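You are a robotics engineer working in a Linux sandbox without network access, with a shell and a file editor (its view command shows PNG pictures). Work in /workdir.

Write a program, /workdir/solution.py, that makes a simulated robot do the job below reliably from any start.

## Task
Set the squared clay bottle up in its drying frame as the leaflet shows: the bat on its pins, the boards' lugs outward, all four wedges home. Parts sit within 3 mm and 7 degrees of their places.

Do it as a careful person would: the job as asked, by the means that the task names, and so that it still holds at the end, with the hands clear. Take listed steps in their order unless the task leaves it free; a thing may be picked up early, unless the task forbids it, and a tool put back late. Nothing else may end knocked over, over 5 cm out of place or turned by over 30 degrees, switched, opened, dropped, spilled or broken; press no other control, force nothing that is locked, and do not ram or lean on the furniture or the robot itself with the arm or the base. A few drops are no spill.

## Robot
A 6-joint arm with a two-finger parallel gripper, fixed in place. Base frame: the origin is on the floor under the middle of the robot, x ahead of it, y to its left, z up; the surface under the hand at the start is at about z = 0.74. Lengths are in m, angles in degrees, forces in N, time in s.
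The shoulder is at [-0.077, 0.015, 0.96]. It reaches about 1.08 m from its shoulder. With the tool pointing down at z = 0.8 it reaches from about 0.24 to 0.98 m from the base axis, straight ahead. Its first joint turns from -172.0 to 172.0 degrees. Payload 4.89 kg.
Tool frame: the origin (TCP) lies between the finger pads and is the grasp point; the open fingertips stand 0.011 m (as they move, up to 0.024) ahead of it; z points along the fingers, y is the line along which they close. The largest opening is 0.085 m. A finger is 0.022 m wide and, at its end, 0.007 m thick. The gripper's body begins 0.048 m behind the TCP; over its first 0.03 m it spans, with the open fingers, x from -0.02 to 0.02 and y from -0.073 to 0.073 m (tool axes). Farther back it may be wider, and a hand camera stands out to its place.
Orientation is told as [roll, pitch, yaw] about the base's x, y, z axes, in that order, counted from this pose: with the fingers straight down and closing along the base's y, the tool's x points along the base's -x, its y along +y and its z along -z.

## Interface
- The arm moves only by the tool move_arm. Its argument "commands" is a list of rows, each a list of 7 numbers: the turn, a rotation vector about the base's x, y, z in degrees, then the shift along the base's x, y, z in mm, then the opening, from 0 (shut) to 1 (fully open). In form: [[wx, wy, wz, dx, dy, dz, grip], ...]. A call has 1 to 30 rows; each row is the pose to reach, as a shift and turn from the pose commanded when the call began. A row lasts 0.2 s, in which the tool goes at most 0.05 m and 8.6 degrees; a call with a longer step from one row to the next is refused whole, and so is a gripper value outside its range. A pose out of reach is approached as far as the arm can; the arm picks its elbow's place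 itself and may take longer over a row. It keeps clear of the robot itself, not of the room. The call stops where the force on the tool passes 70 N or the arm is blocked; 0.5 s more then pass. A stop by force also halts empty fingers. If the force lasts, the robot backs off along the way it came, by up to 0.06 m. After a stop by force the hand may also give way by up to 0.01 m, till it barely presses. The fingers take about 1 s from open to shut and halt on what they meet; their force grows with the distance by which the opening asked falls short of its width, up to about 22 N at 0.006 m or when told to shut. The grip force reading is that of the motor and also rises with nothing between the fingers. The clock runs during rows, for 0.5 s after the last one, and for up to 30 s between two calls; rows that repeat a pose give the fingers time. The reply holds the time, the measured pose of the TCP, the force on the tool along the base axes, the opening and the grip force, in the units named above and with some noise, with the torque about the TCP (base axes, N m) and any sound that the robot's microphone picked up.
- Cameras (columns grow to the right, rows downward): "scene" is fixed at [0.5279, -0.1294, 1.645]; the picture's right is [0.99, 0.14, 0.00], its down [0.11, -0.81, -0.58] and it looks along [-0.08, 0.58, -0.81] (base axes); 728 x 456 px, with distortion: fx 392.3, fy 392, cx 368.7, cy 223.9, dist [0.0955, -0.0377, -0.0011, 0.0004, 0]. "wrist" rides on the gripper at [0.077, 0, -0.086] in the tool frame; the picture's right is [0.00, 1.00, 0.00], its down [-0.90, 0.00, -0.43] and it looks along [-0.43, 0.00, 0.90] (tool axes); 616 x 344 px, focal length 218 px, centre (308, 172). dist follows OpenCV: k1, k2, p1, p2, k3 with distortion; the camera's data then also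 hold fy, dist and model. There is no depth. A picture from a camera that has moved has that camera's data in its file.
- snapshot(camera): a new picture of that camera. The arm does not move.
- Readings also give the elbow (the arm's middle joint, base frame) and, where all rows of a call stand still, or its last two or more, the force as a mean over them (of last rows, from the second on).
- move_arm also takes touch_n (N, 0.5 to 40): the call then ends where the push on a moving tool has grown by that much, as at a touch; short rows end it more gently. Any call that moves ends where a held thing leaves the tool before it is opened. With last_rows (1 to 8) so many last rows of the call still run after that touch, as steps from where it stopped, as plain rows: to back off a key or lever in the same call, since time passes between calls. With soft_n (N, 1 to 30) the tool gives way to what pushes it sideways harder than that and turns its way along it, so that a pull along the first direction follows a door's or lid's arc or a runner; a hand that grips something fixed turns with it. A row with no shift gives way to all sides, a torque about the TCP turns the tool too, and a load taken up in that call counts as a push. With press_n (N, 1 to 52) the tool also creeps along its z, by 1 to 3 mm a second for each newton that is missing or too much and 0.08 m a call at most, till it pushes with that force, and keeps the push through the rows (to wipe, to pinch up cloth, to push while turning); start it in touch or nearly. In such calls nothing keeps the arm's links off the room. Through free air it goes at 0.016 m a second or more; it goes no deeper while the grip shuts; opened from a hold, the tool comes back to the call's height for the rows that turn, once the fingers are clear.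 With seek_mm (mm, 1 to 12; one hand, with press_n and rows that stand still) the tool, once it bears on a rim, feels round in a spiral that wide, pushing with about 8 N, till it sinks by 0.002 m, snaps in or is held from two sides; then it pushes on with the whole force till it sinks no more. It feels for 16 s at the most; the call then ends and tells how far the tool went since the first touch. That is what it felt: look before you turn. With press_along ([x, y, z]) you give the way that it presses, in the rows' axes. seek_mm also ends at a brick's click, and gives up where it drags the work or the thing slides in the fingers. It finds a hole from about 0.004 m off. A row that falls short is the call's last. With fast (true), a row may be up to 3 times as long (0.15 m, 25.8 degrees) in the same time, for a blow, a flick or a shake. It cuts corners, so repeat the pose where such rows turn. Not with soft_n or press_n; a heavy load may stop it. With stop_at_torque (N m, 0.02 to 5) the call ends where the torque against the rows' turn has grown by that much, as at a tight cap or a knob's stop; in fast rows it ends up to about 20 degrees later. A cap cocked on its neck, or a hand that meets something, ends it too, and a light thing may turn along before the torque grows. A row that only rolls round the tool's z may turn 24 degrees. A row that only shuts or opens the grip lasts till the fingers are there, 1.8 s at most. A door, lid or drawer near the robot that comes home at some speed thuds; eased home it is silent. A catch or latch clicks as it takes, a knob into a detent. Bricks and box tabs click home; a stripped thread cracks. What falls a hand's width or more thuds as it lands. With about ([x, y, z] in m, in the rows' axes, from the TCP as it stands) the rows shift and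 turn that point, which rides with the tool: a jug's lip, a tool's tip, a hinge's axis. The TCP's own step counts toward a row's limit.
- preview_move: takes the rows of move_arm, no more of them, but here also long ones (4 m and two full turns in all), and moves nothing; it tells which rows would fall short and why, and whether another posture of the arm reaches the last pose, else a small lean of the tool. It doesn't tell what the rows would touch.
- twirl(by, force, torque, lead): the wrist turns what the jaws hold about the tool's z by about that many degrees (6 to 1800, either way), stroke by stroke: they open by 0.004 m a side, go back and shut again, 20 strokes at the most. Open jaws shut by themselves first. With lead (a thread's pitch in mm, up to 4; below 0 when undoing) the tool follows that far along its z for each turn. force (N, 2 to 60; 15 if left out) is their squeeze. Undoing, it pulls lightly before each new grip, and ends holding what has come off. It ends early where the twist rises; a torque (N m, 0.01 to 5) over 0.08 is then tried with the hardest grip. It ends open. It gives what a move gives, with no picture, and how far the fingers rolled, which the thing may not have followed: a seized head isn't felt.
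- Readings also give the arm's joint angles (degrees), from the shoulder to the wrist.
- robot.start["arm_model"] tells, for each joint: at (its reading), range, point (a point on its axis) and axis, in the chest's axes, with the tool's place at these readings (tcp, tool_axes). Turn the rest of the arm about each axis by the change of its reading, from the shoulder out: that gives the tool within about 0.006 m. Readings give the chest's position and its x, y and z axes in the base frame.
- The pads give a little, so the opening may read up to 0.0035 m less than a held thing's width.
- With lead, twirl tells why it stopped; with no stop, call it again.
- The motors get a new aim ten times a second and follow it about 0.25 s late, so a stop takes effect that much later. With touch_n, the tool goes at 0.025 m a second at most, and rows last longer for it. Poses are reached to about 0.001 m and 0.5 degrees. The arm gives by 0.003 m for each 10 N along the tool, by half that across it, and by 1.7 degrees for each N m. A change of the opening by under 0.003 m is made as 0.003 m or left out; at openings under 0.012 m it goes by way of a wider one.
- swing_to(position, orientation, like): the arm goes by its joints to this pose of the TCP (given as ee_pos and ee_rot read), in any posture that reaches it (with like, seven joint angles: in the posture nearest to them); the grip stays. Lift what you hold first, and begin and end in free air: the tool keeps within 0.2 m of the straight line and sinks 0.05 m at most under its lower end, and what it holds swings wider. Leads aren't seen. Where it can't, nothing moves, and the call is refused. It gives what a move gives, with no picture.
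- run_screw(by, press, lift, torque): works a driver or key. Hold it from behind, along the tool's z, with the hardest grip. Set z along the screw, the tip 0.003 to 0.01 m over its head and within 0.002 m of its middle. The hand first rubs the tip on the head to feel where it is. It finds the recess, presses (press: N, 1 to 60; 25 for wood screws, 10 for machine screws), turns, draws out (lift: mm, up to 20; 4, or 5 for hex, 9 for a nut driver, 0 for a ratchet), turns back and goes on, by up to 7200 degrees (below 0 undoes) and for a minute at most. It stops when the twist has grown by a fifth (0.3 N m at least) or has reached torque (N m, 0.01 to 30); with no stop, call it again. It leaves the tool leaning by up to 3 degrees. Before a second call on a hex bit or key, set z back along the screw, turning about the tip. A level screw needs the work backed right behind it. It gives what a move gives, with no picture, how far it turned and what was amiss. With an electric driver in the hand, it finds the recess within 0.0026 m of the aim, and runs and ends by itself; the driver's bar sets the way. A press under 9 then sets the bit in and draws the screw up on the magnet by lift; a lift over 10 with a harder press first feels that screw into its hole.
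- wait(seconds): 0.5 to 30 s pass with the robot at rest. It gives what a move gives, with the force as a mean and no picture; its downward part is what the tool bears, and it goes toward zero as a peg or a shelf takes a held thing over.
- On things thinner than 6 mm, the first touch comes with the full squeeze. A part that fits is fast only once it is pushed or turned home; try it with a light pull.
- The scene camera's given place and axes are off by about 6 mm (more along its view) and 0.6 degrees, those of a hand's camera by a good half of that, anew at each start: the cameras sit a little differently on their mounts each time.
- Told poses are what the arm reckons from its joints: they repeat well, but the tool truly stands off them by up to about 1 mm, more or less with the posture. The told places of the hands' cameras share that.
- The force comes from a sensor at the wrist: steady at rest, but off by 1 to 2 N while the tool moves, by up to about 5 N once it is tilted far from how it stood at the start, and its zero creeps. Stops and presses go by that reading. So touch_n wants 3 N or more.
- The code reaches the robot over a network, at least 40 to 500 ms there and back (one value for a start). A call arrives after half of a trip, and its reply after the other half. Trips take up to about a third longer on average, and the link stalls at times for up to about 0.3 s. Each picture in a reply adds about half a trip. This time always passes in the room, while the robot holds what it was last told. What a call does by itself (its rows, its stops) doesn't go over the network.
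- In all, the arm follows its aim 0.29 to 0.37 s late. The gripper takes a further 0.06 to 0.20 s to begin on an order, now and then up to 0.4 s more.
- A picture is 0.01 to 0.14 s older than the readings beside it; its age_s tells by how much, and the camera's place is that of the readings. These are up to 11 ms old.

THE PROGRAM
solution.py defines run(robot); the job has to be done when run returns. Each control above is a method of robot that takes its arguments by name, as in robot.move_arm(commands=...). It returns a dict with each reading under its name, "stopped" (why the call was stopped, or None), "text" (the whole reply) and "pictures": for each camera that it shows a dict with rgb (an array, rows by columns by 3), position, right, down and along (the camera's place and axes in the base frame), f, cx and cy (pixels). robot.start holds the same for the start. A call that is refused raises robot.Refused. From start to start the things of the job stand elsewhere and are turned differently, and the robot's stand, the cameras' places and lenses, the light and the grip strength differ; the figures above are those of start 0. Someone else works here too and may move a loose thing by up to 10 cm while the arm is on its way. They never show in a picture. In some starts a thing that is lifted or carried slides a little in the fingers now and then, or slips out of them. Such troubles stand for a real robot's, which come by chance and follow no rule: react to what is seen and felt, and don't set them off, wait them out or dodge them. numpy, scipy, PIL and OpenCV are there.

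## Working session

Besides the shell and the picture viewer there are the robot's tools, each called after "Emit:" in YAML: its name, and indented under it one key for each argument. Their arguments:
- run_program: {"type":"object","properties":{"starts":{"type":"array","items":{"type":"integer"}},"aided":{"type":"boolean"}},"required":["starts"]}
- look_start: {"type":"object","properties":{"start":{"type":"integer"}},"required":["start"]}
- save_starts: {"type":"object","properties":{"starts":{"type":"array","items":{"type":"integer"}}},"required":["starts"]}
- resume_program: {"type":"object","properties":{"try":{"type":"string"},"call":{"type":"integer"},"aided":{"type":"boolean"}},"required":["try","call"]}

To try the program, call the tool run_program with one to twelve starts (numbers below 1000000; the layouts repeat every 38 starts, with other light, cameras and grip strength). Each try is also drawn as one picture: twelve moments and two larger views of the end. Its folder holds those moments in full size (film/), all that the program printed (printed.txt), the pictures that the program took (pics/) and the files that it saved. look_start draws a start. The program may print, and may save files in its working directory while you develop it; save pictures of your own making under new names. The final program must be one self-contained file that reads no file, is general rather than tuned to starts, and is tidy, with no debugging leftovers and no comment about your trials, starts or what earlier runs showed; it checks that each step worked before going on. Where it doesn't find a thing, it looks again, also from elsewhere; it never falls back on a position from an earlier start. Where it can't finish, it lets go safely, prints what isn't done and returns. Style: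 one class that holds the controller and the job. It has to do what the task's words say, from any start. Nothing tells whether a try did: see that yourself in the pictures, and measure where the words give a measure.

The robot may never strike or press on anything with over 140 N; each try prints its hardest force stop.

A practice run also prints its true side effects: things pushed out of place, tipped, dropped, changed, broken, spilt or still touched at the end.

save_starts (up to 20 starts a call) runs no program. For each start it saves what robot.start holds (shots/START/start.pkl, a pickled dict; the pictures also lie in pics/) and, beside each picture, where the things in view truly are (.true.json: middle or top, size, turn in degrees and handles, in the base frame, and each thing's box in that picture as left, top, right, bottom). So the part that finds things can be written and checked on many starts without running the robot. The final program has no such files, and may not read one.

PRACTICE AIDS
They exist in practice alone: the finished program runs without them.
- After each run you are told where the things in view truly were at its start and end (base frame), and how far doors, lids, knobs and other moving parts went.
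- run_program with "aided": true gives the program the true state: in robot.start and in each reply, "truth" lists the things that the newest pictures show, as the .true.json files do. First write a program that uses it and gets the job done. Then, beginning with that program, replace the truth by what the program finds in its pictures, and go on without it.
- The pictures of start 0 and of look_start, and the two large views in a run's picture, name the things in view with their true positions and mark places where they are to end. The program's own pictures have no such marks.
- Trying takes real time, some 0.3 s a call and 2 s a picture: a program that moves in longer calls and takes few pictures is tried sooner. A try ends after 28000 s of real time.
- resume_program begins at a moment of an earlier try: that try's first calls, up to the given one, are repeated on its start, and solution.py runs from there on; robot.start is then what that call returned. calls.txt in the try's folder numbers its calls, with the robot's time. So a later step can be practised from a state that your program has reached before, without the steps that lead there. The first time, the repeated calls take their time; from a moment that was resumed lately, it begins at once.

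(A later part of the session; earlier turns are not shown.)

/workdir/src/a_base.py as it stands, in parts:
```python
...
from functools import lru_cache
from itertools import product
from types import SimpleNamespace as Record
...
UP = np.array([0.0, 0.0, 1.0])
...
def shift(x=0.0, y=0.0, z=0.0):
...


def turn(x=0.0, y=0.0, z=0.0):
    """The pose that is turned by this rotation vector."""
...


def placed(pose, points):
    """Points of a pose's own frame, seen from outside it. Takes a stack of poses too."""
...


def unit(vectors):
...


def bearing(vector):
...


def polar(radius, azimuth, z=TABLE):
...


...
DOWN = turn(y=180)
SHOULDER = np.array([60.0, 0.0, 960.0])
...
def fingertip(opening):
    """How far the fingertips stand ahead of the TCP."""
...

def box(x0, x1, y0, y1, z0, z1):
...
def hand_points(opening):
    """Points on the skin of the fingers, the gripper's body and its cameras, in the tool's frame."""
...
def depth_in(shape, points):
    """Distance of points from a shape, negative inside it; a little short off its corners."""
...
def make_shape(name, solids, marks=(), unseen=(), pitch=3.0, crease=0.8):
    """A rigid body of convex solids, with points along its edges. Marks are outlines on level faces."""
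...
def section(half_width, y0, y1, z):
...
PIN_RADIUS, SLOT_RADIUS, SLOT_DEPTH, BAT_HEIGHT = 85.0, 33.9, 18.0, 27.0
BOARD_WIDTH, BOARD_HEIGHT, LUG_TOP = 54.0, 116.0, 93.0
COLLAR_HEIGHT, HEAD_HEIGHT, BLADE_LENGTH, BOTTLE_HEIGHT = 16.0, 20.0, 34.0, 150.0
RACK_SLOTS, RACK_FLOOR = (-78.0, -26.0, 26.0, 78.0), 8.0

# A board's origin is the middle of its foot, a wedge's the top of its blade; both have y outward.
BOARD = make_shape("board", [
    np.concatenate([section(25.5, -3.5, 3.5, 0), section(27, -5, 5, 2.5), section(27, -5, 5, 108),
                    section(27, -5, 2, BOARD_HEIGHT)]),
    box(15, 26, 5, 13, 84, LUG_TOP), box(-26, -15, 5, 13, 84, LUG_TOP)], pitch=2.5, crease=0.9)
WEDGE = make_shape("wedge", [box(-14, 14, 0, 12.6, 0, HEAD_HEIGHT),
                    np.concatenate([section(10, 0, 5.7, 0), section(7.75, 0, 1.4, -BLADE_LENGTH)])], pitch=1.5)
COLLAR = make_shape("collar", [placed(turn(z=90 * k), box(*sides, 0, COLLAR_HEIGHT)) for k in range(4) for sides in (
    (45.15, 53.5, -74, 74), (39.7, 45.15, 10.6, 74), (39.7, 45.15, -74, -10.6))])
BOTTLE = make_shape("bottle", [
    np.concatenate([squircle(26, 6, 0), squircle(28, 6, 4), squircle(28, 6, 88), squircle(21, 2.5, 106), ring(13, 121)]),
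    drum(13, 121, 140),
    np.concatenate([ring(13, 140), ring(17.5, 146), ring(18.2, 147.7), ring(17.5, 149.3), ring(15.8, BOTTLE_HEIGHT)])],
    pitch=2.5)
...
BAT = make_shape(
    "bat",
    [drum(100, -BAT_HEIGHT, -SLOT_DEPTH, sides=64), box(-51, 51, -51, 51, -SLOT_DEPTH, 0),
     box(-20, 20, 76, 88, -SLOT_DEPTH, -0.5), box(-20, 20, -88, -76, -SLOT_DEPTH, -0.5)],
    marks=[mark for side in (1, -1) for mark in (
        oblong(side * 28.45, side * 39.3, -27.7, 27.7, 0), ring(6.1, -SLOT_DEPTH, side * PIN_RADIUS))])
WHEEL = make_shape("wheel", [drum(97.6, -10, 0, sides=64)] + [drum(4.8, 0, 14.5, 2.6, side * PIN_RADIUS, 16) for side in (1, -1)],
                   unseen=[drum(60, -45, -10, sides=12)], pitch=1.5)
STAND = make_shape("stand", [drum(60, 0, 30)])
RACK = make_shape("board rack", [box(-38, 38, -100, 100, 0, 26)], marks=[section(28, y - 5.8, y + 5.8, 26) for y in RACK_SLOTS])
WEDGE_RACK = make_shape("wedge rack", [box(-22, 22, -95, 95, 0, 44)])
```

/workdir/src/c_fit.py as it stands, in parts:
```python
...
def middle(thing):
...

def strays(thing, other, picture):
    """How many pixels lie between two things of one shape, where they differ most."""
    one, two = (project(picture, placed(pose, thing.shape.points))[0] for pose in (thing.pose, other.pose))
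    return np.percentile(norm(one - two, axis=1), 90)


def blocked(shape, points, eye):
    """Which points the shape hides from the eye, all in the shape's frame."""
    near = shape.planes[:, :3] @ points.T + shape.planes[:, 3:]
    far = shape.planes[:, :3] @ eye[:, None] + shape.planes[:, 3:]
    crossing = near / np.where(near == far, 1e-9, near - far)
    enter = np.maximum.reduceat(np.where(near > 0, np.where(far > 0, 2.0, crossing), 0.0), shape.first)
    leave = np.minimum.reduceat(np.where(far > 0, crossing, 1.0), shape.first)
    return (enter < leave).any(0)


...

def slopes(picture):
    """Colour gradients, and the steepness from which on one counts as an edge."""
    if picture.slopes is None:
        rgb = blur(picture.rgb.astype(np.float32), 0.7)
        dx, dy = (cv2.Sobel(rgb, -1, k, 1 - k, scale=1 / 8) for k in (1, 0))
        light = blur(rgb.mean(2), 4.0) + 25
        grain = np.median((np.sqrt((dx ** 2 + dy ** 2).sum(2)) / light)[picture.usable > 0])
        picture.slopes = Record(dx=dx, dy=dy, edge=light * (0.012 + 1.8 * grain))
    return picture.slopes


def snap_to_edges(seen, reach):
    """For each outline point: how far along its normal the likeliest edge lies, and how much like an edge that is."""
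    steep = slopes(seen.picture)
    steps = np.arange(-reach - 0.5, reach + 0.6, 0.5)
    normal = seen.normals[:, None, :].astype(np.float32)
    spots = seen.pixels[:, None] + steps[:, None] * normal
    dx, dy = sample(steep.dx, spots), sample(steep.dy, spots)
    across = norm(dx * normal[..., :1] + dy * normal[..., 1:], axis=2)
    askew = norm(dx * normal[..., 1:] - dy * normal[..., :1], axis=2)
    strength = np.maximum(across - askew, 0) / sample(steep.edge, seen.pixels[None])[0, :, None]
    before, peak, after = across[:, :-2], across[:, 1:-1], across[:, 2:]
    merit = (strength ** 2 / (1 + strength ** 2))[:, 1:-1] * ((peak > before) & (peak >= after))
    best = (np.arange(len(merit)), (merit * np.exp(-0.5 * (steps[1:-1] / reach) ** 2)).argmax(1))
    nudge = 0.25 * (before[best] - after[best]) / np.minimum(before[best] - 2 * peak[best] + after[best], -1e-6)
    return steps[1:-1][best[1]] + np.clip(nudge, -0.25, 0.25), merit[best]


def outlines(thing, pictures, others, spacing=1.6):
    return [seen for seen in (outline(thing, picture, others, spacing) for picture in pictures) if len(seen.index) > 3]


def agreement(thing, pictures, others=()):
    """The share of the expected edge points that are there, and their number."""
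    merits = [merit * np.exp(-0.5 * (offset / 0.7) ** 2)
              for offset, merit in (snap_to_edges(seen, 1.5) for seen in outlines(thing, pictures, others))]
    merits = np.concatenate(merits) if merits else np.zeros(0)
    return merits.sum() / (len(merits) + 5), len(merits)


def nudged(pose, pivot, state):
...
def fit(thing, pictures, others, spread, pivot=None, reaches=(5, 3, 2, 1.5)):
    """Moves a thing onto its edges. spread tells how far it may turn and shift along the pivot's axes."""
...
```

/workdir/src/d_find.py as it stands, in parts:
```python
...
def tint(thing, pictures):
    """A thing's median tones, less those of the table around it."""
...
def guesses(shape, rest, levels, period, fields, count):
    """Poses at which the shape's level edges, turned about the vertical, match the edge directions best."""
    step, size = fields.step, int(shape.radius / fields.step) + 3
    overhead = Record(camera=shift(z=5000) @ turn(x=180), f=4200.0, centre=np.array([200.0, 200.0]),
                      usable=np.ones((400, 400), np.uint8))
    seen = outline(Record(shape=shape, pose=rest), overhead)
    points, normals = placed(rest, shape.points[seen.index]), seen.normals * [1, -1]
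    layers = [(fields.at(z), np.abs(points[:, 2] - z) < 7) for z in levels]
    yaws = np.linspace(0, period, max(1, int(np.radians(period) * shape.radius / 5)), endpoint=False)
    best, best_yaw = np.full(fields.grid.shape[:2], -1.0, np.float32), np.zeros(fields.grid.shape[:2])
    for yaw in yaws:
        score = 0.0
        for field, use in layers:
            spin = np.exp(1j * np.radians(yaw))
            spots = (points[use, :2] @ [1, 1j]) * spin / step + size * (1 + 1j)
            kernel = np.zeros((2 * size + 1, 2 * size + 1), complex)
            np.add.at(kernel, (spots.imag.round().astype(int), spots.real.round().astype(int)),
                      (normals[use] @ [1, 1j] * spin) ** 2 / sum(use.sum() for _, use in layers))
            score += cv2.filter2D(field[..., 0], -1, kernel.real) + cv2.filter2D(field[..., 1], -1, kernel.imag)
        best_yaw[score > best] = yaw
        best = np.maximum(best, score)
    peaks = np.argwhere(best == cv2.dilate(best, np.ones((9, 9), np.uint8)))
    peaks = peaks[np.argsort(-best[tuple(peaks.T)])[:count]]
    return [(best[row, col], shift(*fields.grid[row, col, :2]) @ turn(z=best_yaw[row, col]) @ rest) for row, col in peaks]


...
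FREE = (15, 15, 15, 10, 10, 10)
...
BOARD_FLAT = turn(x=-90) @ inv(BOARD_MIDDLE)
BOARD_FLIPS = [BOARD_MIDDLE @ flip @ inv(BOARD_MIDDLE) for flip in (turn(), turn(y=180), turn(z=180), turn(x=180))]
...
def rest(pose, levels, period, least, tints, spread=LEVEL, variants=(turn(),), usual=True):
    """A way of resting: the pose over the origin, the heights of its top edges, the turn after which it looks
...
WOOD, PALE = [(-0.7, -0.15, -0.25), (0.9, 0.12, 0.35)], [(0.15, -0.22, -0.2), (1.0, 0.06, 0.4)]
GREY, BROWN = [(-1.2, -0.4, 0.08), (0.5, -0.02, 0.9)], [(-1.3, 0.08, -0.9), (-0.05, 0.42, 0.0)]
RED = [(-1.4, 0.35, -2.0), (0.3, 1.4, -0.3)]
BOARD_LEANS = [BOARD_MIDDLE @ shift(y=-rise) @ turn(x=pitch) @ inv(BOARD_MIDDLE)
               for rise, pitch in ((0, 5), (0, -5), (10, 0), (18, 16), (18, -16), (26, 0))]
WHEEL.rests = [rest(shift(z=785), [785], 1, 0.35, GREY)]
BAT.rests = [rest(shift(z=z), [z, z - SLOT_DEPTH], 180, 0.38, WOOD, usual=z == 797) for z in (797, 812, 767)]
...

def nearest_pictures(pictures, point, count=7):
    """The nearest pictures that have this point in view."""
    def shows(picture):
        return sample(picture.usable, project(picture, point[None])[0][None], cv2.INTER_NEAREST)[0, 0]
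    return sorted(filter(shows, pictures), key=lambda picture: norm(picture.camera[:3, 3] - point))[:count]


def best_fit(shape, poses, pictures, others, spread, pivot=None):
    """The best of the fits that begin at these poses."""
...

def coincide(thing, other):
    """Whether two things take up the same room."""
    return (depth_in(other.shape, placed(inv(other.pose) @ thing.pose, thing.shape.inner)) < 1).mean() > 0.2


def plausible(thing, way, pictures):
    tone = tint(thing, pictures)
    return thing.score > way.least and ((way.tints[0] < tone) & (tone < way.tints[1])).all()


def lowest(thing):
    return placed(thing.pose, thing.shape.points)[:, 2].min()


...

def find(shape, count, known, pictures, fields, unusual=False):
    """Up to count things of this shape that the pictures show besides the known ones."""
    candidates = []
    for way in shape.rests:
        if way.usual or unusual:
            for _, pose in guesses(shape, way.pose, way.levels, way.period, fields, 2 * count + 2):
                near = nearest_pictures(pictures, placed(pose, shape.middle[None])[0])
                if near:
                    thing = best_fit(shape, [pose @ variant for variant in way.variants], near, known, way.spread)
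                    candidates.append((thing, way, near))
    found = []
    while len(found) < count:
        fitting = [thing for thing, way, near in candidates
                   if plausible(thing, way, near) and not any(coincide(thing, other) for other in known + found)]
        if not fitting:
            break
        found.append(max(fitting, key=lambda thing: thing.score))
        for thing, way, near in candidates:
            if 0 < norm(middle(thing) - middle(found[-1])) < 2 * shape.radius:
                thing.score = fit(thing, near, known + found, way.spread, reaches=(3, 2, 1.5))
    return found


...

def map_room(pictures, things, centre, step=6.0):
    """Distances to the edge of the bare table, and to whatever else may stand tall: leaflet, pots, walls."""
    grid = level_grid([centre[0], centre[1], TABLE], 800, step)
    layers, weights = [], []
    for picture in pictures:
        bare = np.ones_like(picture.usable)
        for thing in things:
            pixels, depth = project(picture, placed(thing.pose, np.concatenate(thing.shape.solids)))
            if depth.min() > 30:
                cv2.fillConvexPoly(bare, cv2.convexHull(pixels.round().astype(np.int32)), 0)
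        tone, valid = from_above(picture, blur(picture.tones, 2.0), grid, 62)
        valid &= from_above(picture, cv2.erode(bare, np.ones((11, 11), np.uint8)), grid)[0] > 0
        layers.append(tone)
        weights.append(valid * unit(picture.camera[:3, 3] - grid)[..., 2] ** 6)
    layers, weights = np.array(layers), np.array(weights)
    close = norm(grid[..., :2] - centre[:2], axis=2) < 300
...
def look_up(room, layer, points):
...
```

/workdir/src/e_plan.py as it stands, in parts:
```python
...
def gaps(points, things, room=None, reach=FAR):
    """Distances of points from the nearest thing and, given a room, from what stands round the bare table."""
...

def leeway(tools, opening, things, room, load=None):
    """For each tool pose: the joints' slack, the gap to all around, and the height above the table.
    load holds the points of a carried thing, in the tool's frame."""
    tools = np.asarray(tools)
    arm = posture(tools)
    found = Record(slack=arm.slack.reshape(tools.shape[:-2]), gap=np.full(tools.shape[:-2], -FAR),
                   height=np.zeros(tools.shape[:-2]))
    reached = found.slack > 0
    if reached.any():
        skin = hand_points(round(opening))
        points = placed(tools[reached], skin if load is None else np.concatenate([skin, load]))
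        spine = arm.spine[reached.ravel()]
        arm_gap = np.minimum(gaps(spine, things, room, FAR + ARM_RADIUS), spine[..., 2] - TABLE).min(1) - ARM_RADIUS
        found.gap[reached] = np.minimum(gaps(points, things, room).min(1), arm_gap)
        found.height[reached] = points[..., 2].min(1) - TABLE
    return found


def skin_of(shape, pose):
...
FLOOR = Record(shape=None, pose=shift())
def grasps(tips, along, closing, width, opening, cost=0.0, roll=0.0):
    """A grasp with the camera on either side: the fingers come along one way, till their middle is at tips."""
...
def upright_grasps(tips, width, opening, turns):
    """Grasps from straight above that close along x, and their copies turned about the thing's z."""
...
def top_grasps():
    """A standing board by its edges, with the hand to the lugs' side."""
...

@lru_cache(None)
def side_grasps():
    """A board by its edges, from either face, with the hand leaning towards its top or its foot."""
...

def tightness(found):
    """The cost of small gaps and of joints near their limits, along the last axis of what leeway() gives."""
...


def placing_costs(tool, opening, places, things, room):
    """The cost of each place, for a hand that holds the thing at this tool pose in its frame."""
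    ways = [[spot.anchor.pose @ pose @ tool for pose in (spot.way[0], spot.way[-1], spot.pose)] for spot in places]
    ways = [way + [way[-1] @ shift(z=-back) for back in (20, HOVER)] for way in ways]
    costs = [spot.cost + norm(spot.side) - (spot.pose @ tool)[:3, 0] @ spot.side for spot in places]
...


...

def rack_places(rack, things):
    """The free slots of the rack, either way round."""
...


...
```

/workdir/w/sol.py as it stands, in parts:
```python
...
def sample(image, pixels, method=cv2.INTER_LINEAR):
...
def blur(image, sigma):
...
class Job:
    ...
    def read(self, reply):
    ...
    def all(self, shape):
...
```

View /workdir/w/m1.png

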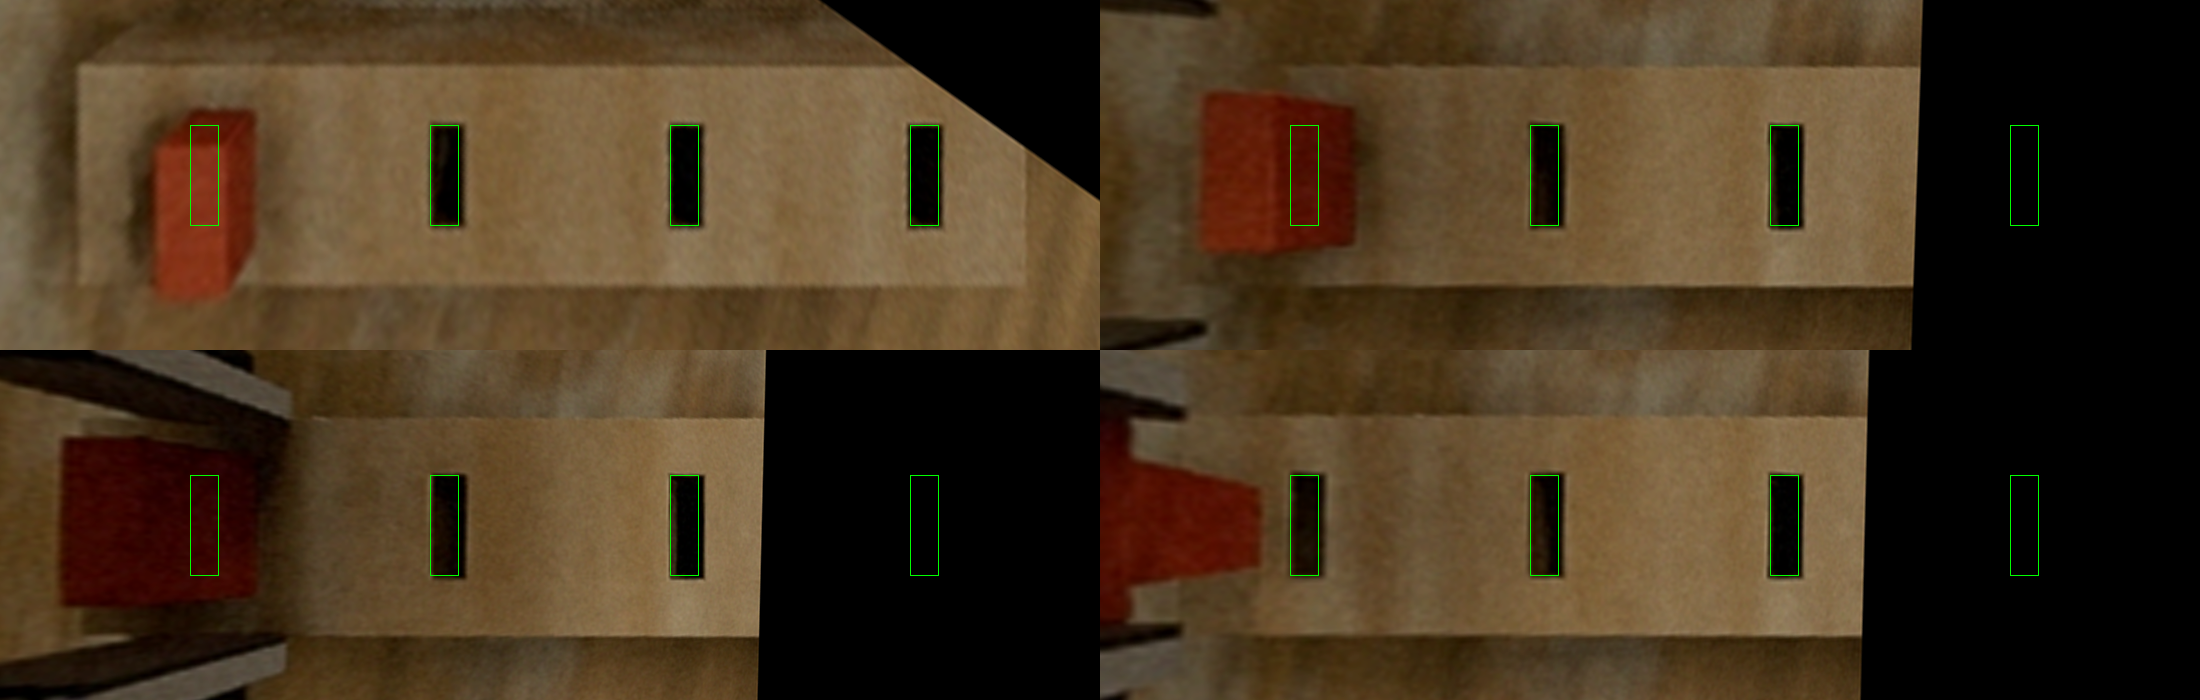

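```bash
cd /workdir && cp -r src /tmp/src_v2 && cat > /tmp/ed.py <<'E'
def sub(f,a,b,n=1):
    f='/workdir/'+f; s=open(f).read(); assert s.count(a)>=1,(f,a); open(f,'w').write(s.replace(a,b,n))
def cut(f,a,b,new):
    """replace from the start of a up to (not including) b"""
    f='/workdir/'+f; s=open(f).read(); i=s.index(a); j=s.index(b,i+len(a)) if b else len(s); open(f,'w').write(s[:i]+new+s[j:])
E
cp /tmp/ed.py w/ed.py; python - <<'E'
import sys; sys.path.insert(0,'/workdir/w')
from ed import *
# ---- shapes
sub('src/a_base.py','RACK_SLOTS, RACK_FLOOR = (-78.0, -26.0, 26.0, 78.0), 8.0\n','RACK_SLOTS, RACK_FLOOR = (-78.0, -26.0, 26.0, 78.0), 8.0\nWEDGE_SLOTS, WEDGE_RACK_HEIGHT = (-72.0, -24.0, 24.0, 72.0), 44.0\n')
cut('src/a_base.py','RACK = make_shape("board rack"',None,'''RACK = make_shape("board rack", [box(-38, 38, -100, 100, 0, 26)],
                  marks=[section(28, y - 5.8, y + 5.8, 26) for y in RACK_SLOTS])
WEDGE_RACK = make_shape("wedge rack", [box(-22, 22, -95, 95, 0, WEDGE_RACK_HEIGHT)],
                        marks=[section(10.4, y, y + 6.3, WEDGE_RACK_HEIGHT) for y in WEDGE_SLOTS])
''')
# ---- fitting
cut('src/c_fit.py','def strays(','def blocked(','')
cut('src/c_fit.py','def slopes(','def outlines(','''def slopes(picture):
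    """The picture's layers of colour gradients, each with the steepness from which on one counts as an edge."""
    if picture.slopes is None:
        rgb = blur(picture.rgb.astype(np.float32), 0.7)
        dx, dy = (cv2.Sobel(rgb, -1, k, 1 - k, scale=1 / 8) for k in (1, 0))
        light = blur(rgb.mean(2), 4.0) + 25
        grain = np.median((np.sqrt((dx ** 2 + dy ** 2).sum(2)) / light)[picture.usable > 0])
        picture.slopes = [Record(dx=dx, dy=dy, edge=light * (0.012 + 1.8 * grain))]
    return picture.slopes


def overlaid(pictures):
    """The last picture, with only those edges that most of them share: of a held thing, not of what passes behind."""
    return Record(**{**vars(pictures[-1]), "slopes": [layer for picture in pictures for layer in slopes(picture)]})


def snap_to_edges(seen, reach):
    """For each outline point: how far along its normal the likeliest edge lies, and how much like an edge that is."""
    steps = np.arange(-reach - 0.5, reach + 0.6, 0.5)
    normal = seen.normals[:, None, :].astype(np.float32)
    spots = seen.pixels[:, None] + steps[:, None] * normal
    profiles = []
    for layer in slopes(seen.picture):
        dx, dy = sample(layer.dx, spots), sample(layer.dy, spots)
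        across = norm(dx * normal[..., :1] + dy * normal[..., 1:], axis=2)
        askew = norm(dx * normal[..., 1:] - dy * normal[..., :1], axis=2)
        profiles.append([across, np.maximum(across - askew, 0)] / sample(layer.edge, seen.pixels[None])[0, :, None])
    across, strength = np.sort(profiles, 0)[(len(profiles) - 1) // 2]
    before, peak, after = across[:, :-2], across[:, 1:-1], across[:, 2:]
    merit = (strength ** 2 / (1 + strength ** 2))[:, 1:-1] * ((peak > before) & (peak >= after))
    best = (np.arange(len(merit)), (merit * np.exp(-0.5 * (steps[1:-1] / reach) ** 2)).argmax(1))
    nudge = 0.25 * (before[best] - after[best]) / np.minimum(before[best] - 2 * peak[best] + after[best], -1e-6)
    return steps[1:-1][best[1]] + np.clip(nudge, -0.25, 0.25), merit[best]


def edge_offsets(thing, picture, others):
    """For each of a thing's edge points: the offset of a clear edge there; inf if there is none, nan if out of sight."""
    offsets = np.full(len(thing.shape.points), np.nan)
    for seen in outlines(thing, [picture], others):
        offset, merit = snap_to_edges(seen, 1.5)
        offsets[seen.index] = np.where(merit > 0.3, offset, np.inf)
    return offsets


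''')
# ---- finding
cut('src/d_find.py','WHEEL.rests = ','def nearest_pictures(','''BOARD_STANDS = [shift(x=x) @ flip for x in (0, 11, -11) for flip in BOARD_FLIPS[::2]]
WEDGE_FLIP = shift(y=6.3) @ turn(z=180) @ shift(y=-6.3)
WEDGE_LIES = [turn(x=90), shift(z=12.6) @ turn(x=-90), shift(z=14) @ turn(y=90), shift(z=14) @ turn(y=-90),
              shift(z=HEAD_HEIGHT) @ turn(x=180)]
TILTS = [turn()] + [turn(*polar(14, azimuth, 0.0)) for azimuth in range(0, 360, 60)]

WHEEL.rests = [rest(shift(z=785), [785], 1, 0.35, GREY)]
BAT.rests = [rest(shift(z=797), [797, 779], 180, 0.38, WOOD)]
BAT.rests += [rest(shift(z=z), [z, z - SLOT_DEPTH], 180, 0.38, WOOD, FREE, TILTS, False) for z in (770, 790, 815)]
BOTTLE.rests = [rest(shift(z=TABLE + z), [888 + z], 1, 0.3, GREY, variants=[turn(z=yaw) for yaw in (0, 30, 60)], usual=z == 0)
                for z in (0, 57, 72)]
BOTTLE.rests.append(rest(shift(0, 75, TABLE + 28) @ turn(x=90), [770], 360, 0.3, GREY, FREE, usual=False))
COLLAR.rests = [rest(shift(z=TABLE), [756], 90, 0.33, BROWN)]
COLLAR.rests += [rest(shift(z=z), [z + COLLAR_HEIGHT], 90, 0.33, BROWN, FREE, TILTS, False) for z in (755, 780, 890, 912)]
RACK.rests = [rest(shift(z=TABLE), [766], 180, 0.45, WOOD, variants=[shift(y=y) for y in (0, 52, -52)])]
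BOARD.rests = [rest(shift(z=z - 3) @ BOARD_FLAT, [z], 180, 0.42, PALE, FREE, BOARD_LEANS, z < 780) for z in (753, 772, 795, 818)]
BOARD.rests += [rest(shift(z=z), [z + 115], 180, 0.3, WOOD, (4, 2, 10, 10, 10, 6), BOARD_STANDS, z < 780) for z in (743, 796)]
BOARD.rests.append(rest(shift(-58, 0, TABLE + 27) @ turn(y=90), [794], 360, 0.42, WOOD, FREE, usual=False))
WEDGE.rests = [rest(shift(0, -6.3, z), [z + HEAD_HEIGHT], 180, 0.25, RED, variants=[shift(y=y) for y in (0, 13, -13)],
                    usual=z < 800) for z in (784, 904)]
WEDGE.rests += [rest(shift(z=z) @ WEDGE_LIES[lie], [z + top], 360, 0.3, RED, FREE, (turn(), WEDGE_FLIP), False)
                for z in (TABLE, 787, 810, 905) for lie, top in ((0, 10), (2, 25), (4, 20))]

# The exact poses in which things rest level; the first few of them are those to put a thing down in.
BOARD.beds = [shift(z=TABLE + 4.73) @ turn(x=-84.4), shift(z=TABLE + 5) @ turn(x=90)] + [
    shift(z=TABLE + z) @ end for z in (0, RACK_FLOOR) for end in BOARD_FLIPS[:2]]
BAT.beds = [shift(z=z) for z in (767, 797, 812)]
BOTTLE.beds = [shift(z=TABLE), shift(z=TABLE + 28) @ turn(x=90)]
COLLAR.beds = RACK.beds = [shift(z=TABLE)]
WEDGE.beds = [shift(z=z) @ lie for z in (TABLE, 784) for lie in WEDGE_LIES] + [shift(z=784)]
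BOARD.put_downs, WEDGE.put_downs = BOARD.beds[:3], WEDGE.beds[:2]
BAT.put_downs, BOTTLE.put_downs, COLLAR.put_downs = BAT.beds[:1], BOTTLE.beds[:1], COLLAR.beds
# The turns after which things look nearly the same.
BAT.flips = BOTTLE.flips = COLLAR.flips = RACK.flips = [turn()]
BOARD.flips, WEDGE.flips = BOARD_FLIPS, [turn(), WEDGE_FLIP]


''')
cut('src/d_find.py','def plausible(','def lowest(','''def tinted(thing, way, pictures, slack=0.0):
    tone = tint(thing, pictures)
    return ((way.tints[0] - slack < tone) & (tone < way.tints[1] + slack)).all()


def plausible(thing, way, pictures):
    return thing.score > way.least and tinted(thing, way, pictures)


''')
sub('src/d_find.py','''    return [(best[row, col], shift(*fields.grid[row, col, :2]) @ turn(z=best_yaw[row, col]) @ rest) for row, col in peaks]''',
'''    return [shift(*fields.grid[row, col, :2]) @ turn(z=best_yaw[row, col]) @ rest for row, col in peaks]''')
cut('src/d_find.py','def find(','def map_room(','''def candidates(shape, way, known, pictures, fields):
    """Fits of a shape in one way of resting, from the best guess on, where the colour is right and nothing known is."""
    for pose in guesses(shape, way.pose, way.levels, way.period, fields, 40):
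        guess = Record(shape=shape, pose=pose)
        near = nearest_pictures(pictures, middle(guess))
        if near and tinted(guess, way, near, 0.06) and not any(coincide(guess, other, 0.6) for other in known):
            yield best_fit(shape, [pose @ variant for variant in way.variants], near, known, way.spread), way, near


def find(shape, count, known, pictures, fields, unusual=False):
    """Up to count things of this shape that the pictures show besides the known ones."""
    fits = [candidate for way in shape.rests if way.usual or unusual
            for candidate in islice(candidates(shape, way, known, pictures, fields), 2 * count + 2 * way.usual)]
    found = []
    while len(found) < count:
        fitting = [thing for thing, way, near in fits
                   if plausible(thing, way, near) and not any(coincide(thing, other) for other in known + found)]
        if not fitting:
            break
        found.append(max(fitting, key=lambda thing: thing.score))
        for thing, way, near in fits:
            if 0 < norm(middle(thing) - middle(found[-1])) < 2 * shape.radius:
                thing.score = fit(thing, near, known + found, way.spread, reaches=(3, 2, 1.5))
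    return found


def rack_of(wedges, pictures, others):
    """The rack that these wedges stand in."""
    poses = [wedges[0].pose @ flip @ shift(0, y, -WEDGE_RACK_HEIGHT) for flip in WEDGE.flips for y in WEDGE_SLOTS]
    spots = np.array([middle(wedge) for wedge in wedges])
    reaches = np.array([np.abs(placed(inv(pose), spots)[:, 1]).max() for pose in poses])
    poses = [pose for pose, reach in zip(poses, reaches) if reach < max(90, reaches.min() + 1)]
    return best_fit(WEDGE_RACK, poses, nearest_pictures(pictures, spots.mean(0)), others, (0.1, 0.1, 4, 2, 0.3, 0.5))


def off_slot(pose, rack):
    """How far a wedge at this pose is from the nearest slot of its rack."""
    return min(norm((inv(rack.pose) @ pose)[:2, 3] - (0, y)) for y in WEDGE_SLOTS)


''')
sub('src/d_find.py','def coincide(thing, other):','def coincide(thing, other, share=0.2):')
sub('src/d_find.py','< 1).mean() > 0.2','< 1).mean() > share')
sub('src/a_base.py','from itertools import product','from itertools import islice, product')
# ---- planning
cut('src/e_plan.py','    for thing in things:\n        near = np.flatnonzero','def leeway(','''    squares = np.einsum("ij,ij->i", spots, spots)
    for thing in things:
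        shape, centre = thing.shape, middle(thing)
        near = np.flatnonzero(squares - spots @ (2 * centre) < (shape.radius + reach) ** 2 - centre @ centre)
        if len(near):
            local = (spots[near] - thing.pose[:3, 3]) @ thing.pose[:3, :3]
            boxed = (np.abs(local - shape.middle) < shape.high - shape.middle + reach).all(1)
            index = low[near[boxed]]
            least[index] = np.minimum(least[index], depth_in(shape, local[boxed]))
    return least.reshape(points.shape[:-1])


''')
cut('src/e_plan.py','@lru_cache(None)\ndef side_grasps','def tightness(','''def side_grasps(shape, centre, size, spots, bites, rolls=(0,)):
    """Grasps of a slab of this width and thickness round the centre's z axis, by its edges, from either face, with the
    hand leaning towards its top or its foot. The best spot along it and the best bite come first."""
    found = []
    for face, lean, spot, bite, roll in product((1, -1), (55, 45, 35, 25, 12, 0, -20, -40), spots, bites, rolls):
        sine, cosine = np.sin(np.radians(lean)), np.cos(np.radians(lean))
        tips = (0, face * (bite - size[1] / 2 - 11 * abs(sine)), spot)
        cost = 0.012 * abs(lean - 42) + 0.012 * abs(spot - spots[0]) + 0.09 * (bites[0] - bite) + 0.25 * abs(roll)
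        found += grasps(tips, (0, face * cosine, -sine), (1, 0, 0), size[0], size[0] + 10, cost, roll)
    for grasp in found:
        grasp.tool = centre @ grasp.tool
    body, hand = [Record(shape=shape, pose=shift())], hand_points(round(size[0] + 10))
    return [grasp for grasp in found if gaps(placed(grasp.tool, hand), body, reach=5.0).min() > 1.5]


# The grasps with which things go to their places, and sets of those with which they can be stood up.
BAT.grasps = upright_grasps((0, 0, -6), 56.9, 60.5, [0])
BOTTLE.grasps = upright_grasps((0, 0, 124), 32.0, 52.0, range(0, 180, 30))
COLLAR.grasps = [grasp for end in (1, -1) for grasp in upright_grasps((46.6, 67 * end, 2.5), 13.8, 25.0, range(0, 360, 90))]
WEDGE.grasps = [grasp for lean in (0, 12, 24) for grasp in grasps(
    (0, 13.0, 4), turn(x=-lean)[:3, :3] @ -UP, (1, 0, 0), 28.0, 39.0, 0.1 * lean)]
BOARD.grasps = top_grasps()
BAT.other_grasps = COLLAR.other_grasps = []
BOARD.other_grasps = [side_grasps(BOARD, shift(), (BOARD_WIDTH, 10), (86, 72, 100, 56, 38, 22), (15, 11, 8), (0, 7, -7))]
WEDGE.other_grasps = [side_grasps(WEDGE, shift(y=6.3), (28, 12.6), (6, 10, 14), (16, 10.8, 9)),
                      side_grasps(WEDGE, shift(y=6.3) @ turn(z=90), (12.6, 28), (6, 10, 14), (24, 18))]
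BOTTLE.other_grasps = [side_grasps(BOTTLE, shift(), (56, 56), (60, 45), (42, 34))]


def place(anchor, pose, way, cost=0.0):
    """Where a thing is to go, in the anchor's frame, and the shifts from there at which it pauses on its way in.
    The camera has the best view from the side that the thing comes from."""
    return Record(anchor=anchor, pose=pose, way=[shift(*offset) @ pose for offset in way], cost=cost,
                  side=unit(np.array(way[0]) * [1.0, 1.0, 0.0]))


''')
sub('src/e_plan.py','''    ways = [[spot.anchor.pose @ pose @ tool for pose in (spot.way[0], spot.way[-1], spot.pose)] for spot in places]
''','''    ways = [[spot.way[0], spot.way[-1], spot.way[-1] if spot.anchor is FLOOR else spot.pose] for spot in places]
    ways = [[spot.anchor.pose @ pose @ tool for pose in way] for spot, way in zip(places, ways)]
''')
cut('src/e_plan.py','def rack_places(',None,'''def rack_places(shape, things):
    """The free slots of the rack for things of this shape."""
    places = []
    for rack in things:
        if rack.shape is RACK and shape is BOARD:
            places += [place(rack, shift(0, y, RACK_FLOOR) @ turn(z=way), [(0, 0, 45), (0, 0, 22.5)])
                       for y in RACK_SLOTS for way in (0, 180)]
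        if rack.shape is WEDGE_RACK and shape is WEDGE:
            places += [place(rack, shift(0, y + 0.3, WEDGE_RACK_HEIGHT + 4), [(0, 0, 58), (0, 1.8, 34)]) for y in WEDGE_SLOTS]
    return [spot for spot in places if gaps(skin_of(shape, spot.anchor.pose @ spot.pose),
                                            [thing for thing in things if thing is not spot.anchor]).min() > 8]


def table_places(shape, things, room, near):
    """Free spots of the table that are easy to reach. A lying thing is turned with its top towards the robot."""
    spots = np.array([polar(radius, bearing(near) + aside, TABLE + 8) for radius in range(450, 800, 45)
                      for aside in range(-60, 61, 4)])
    spare = np.minimum(gaps(spots, things, reach=220.0), look_up(room, room.inside, spots) - 30) - shape.radius
    costs = norm(spots - near, axis=1) / 200 + 60 / np.clip(spare + 10, 1, 70)
    places = []
    for _ in range(3):
        spot, cost = spots[costs.argmin()], costs.min()
        if spare[costs.argmin()] > 5:
            for (rank, bed), heading in product(enumerate(shape.put_downs), (0, 50, -50, 100, -100, 155, -155)):
                pose = turn(z=bearing(spot) + 180 + heading - bearing(bed[:, 2])) @ bed
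                pose = shift(*(spot - placed(pose, shape.middle[None])[0])[:2]) @ pose
                places.append(place(FLOOR, pose, [(0, 0, 28), (0, 0, 6)], cost + rank + abs(heading) / 100))
        costs[norm(spots - spot, axis=1) < 90] = np.inf
    return places


def drag_plan(thing, things, room):
    """How shut fingers, pressed on a thing's top, can draw it to where there is more room; None if they can't."""
    others = [other for other in things if other is not thing]
    points = placed(thing.pose, thing.shape.points[:600])
    centre = middle(thing)
    column = centre + np.arange(-10.0, thing.shape.radius, 0.25)[:, None] * UP
    top = column[gaps(column, [thing]) < 0][-1]
    allowed = min(gaps(points, others).min() - 1.0, 4.0)

    def merit(way):
        room_there = min(gaps(points + way, others).min(), look_up(room, room.inside, points + way).min() - 20)
        return room_there - max(0.0, norm((centre + way - SHOULDER)[:2]) - 880) - 0.05 * norm(way)

    ways = [polar(reach, azimuth, 0.0) for reach in (40, 80, 120, 160) for azimuth in range(0, 360, 20)]
    ways = [way for way in ways if merit(way) > merit(0 * way) + 5
            and gaps(points + np.linspace(0.1, 1, 10)[:, None, None] * way, others).min() > allowed]
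    tools = []
    for lean, aside, side in product((0, 15, 30, 42, 52), (0, 25, -25), (0, 180)):
        tool = turn(z=bearing(centre - SHOULDER) + aside) @ turn(y=-lean) @ DOWN @ turn(z=side)
        tip = placed(tool, np.array([[-11.0, 0, fingertip(0)], [11.0, 0, fingertip(0)]]))
        tools.append(shift(*(top - (tip[tip[:, 2].argmin()] if lean else tip.mean(0)))) @ tool)
    for way in sorted(ways, key=merit, reverse=True)[:6]:
        steps = [shift(*(share * way + rise * UP)) for share, rise in ((0, 30), (0, 0), (0.3, 0), (0.6, 0), (1, 0), (1, 30))]
        costs = tightness(leeway([[move @ tool for move in steps] for tool in tools], 0, others, room))
        costs += np.arange(len(tools)) * 0.02
        if costs.min() < np.inf:
            return Record(thing=thing, grasp=None, tool=tools[costs.argmin()], way=way, cost=costs.min() + 6)
    return None
''')
E
grep -n "WEDGE_FLIP" src/*.py | cut -c1-110
```

```text
src/d_find.py:94:WEDGE_FLIP = shift(y=6.3) @ turn(z=180) @ shift(y=-6.3)
src/d_find.py:113:WEDGE.rests += [rest(shift(z=z) @ WEDGE_LIES[lie], [z + top], 360, 0.3, RED, FREE, (turn(), 
src/d_find.py:127:BOARD.flips, WEDGE.flips = BOARD_FLIPS, [turn(), WEDGE_FLIP]
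```

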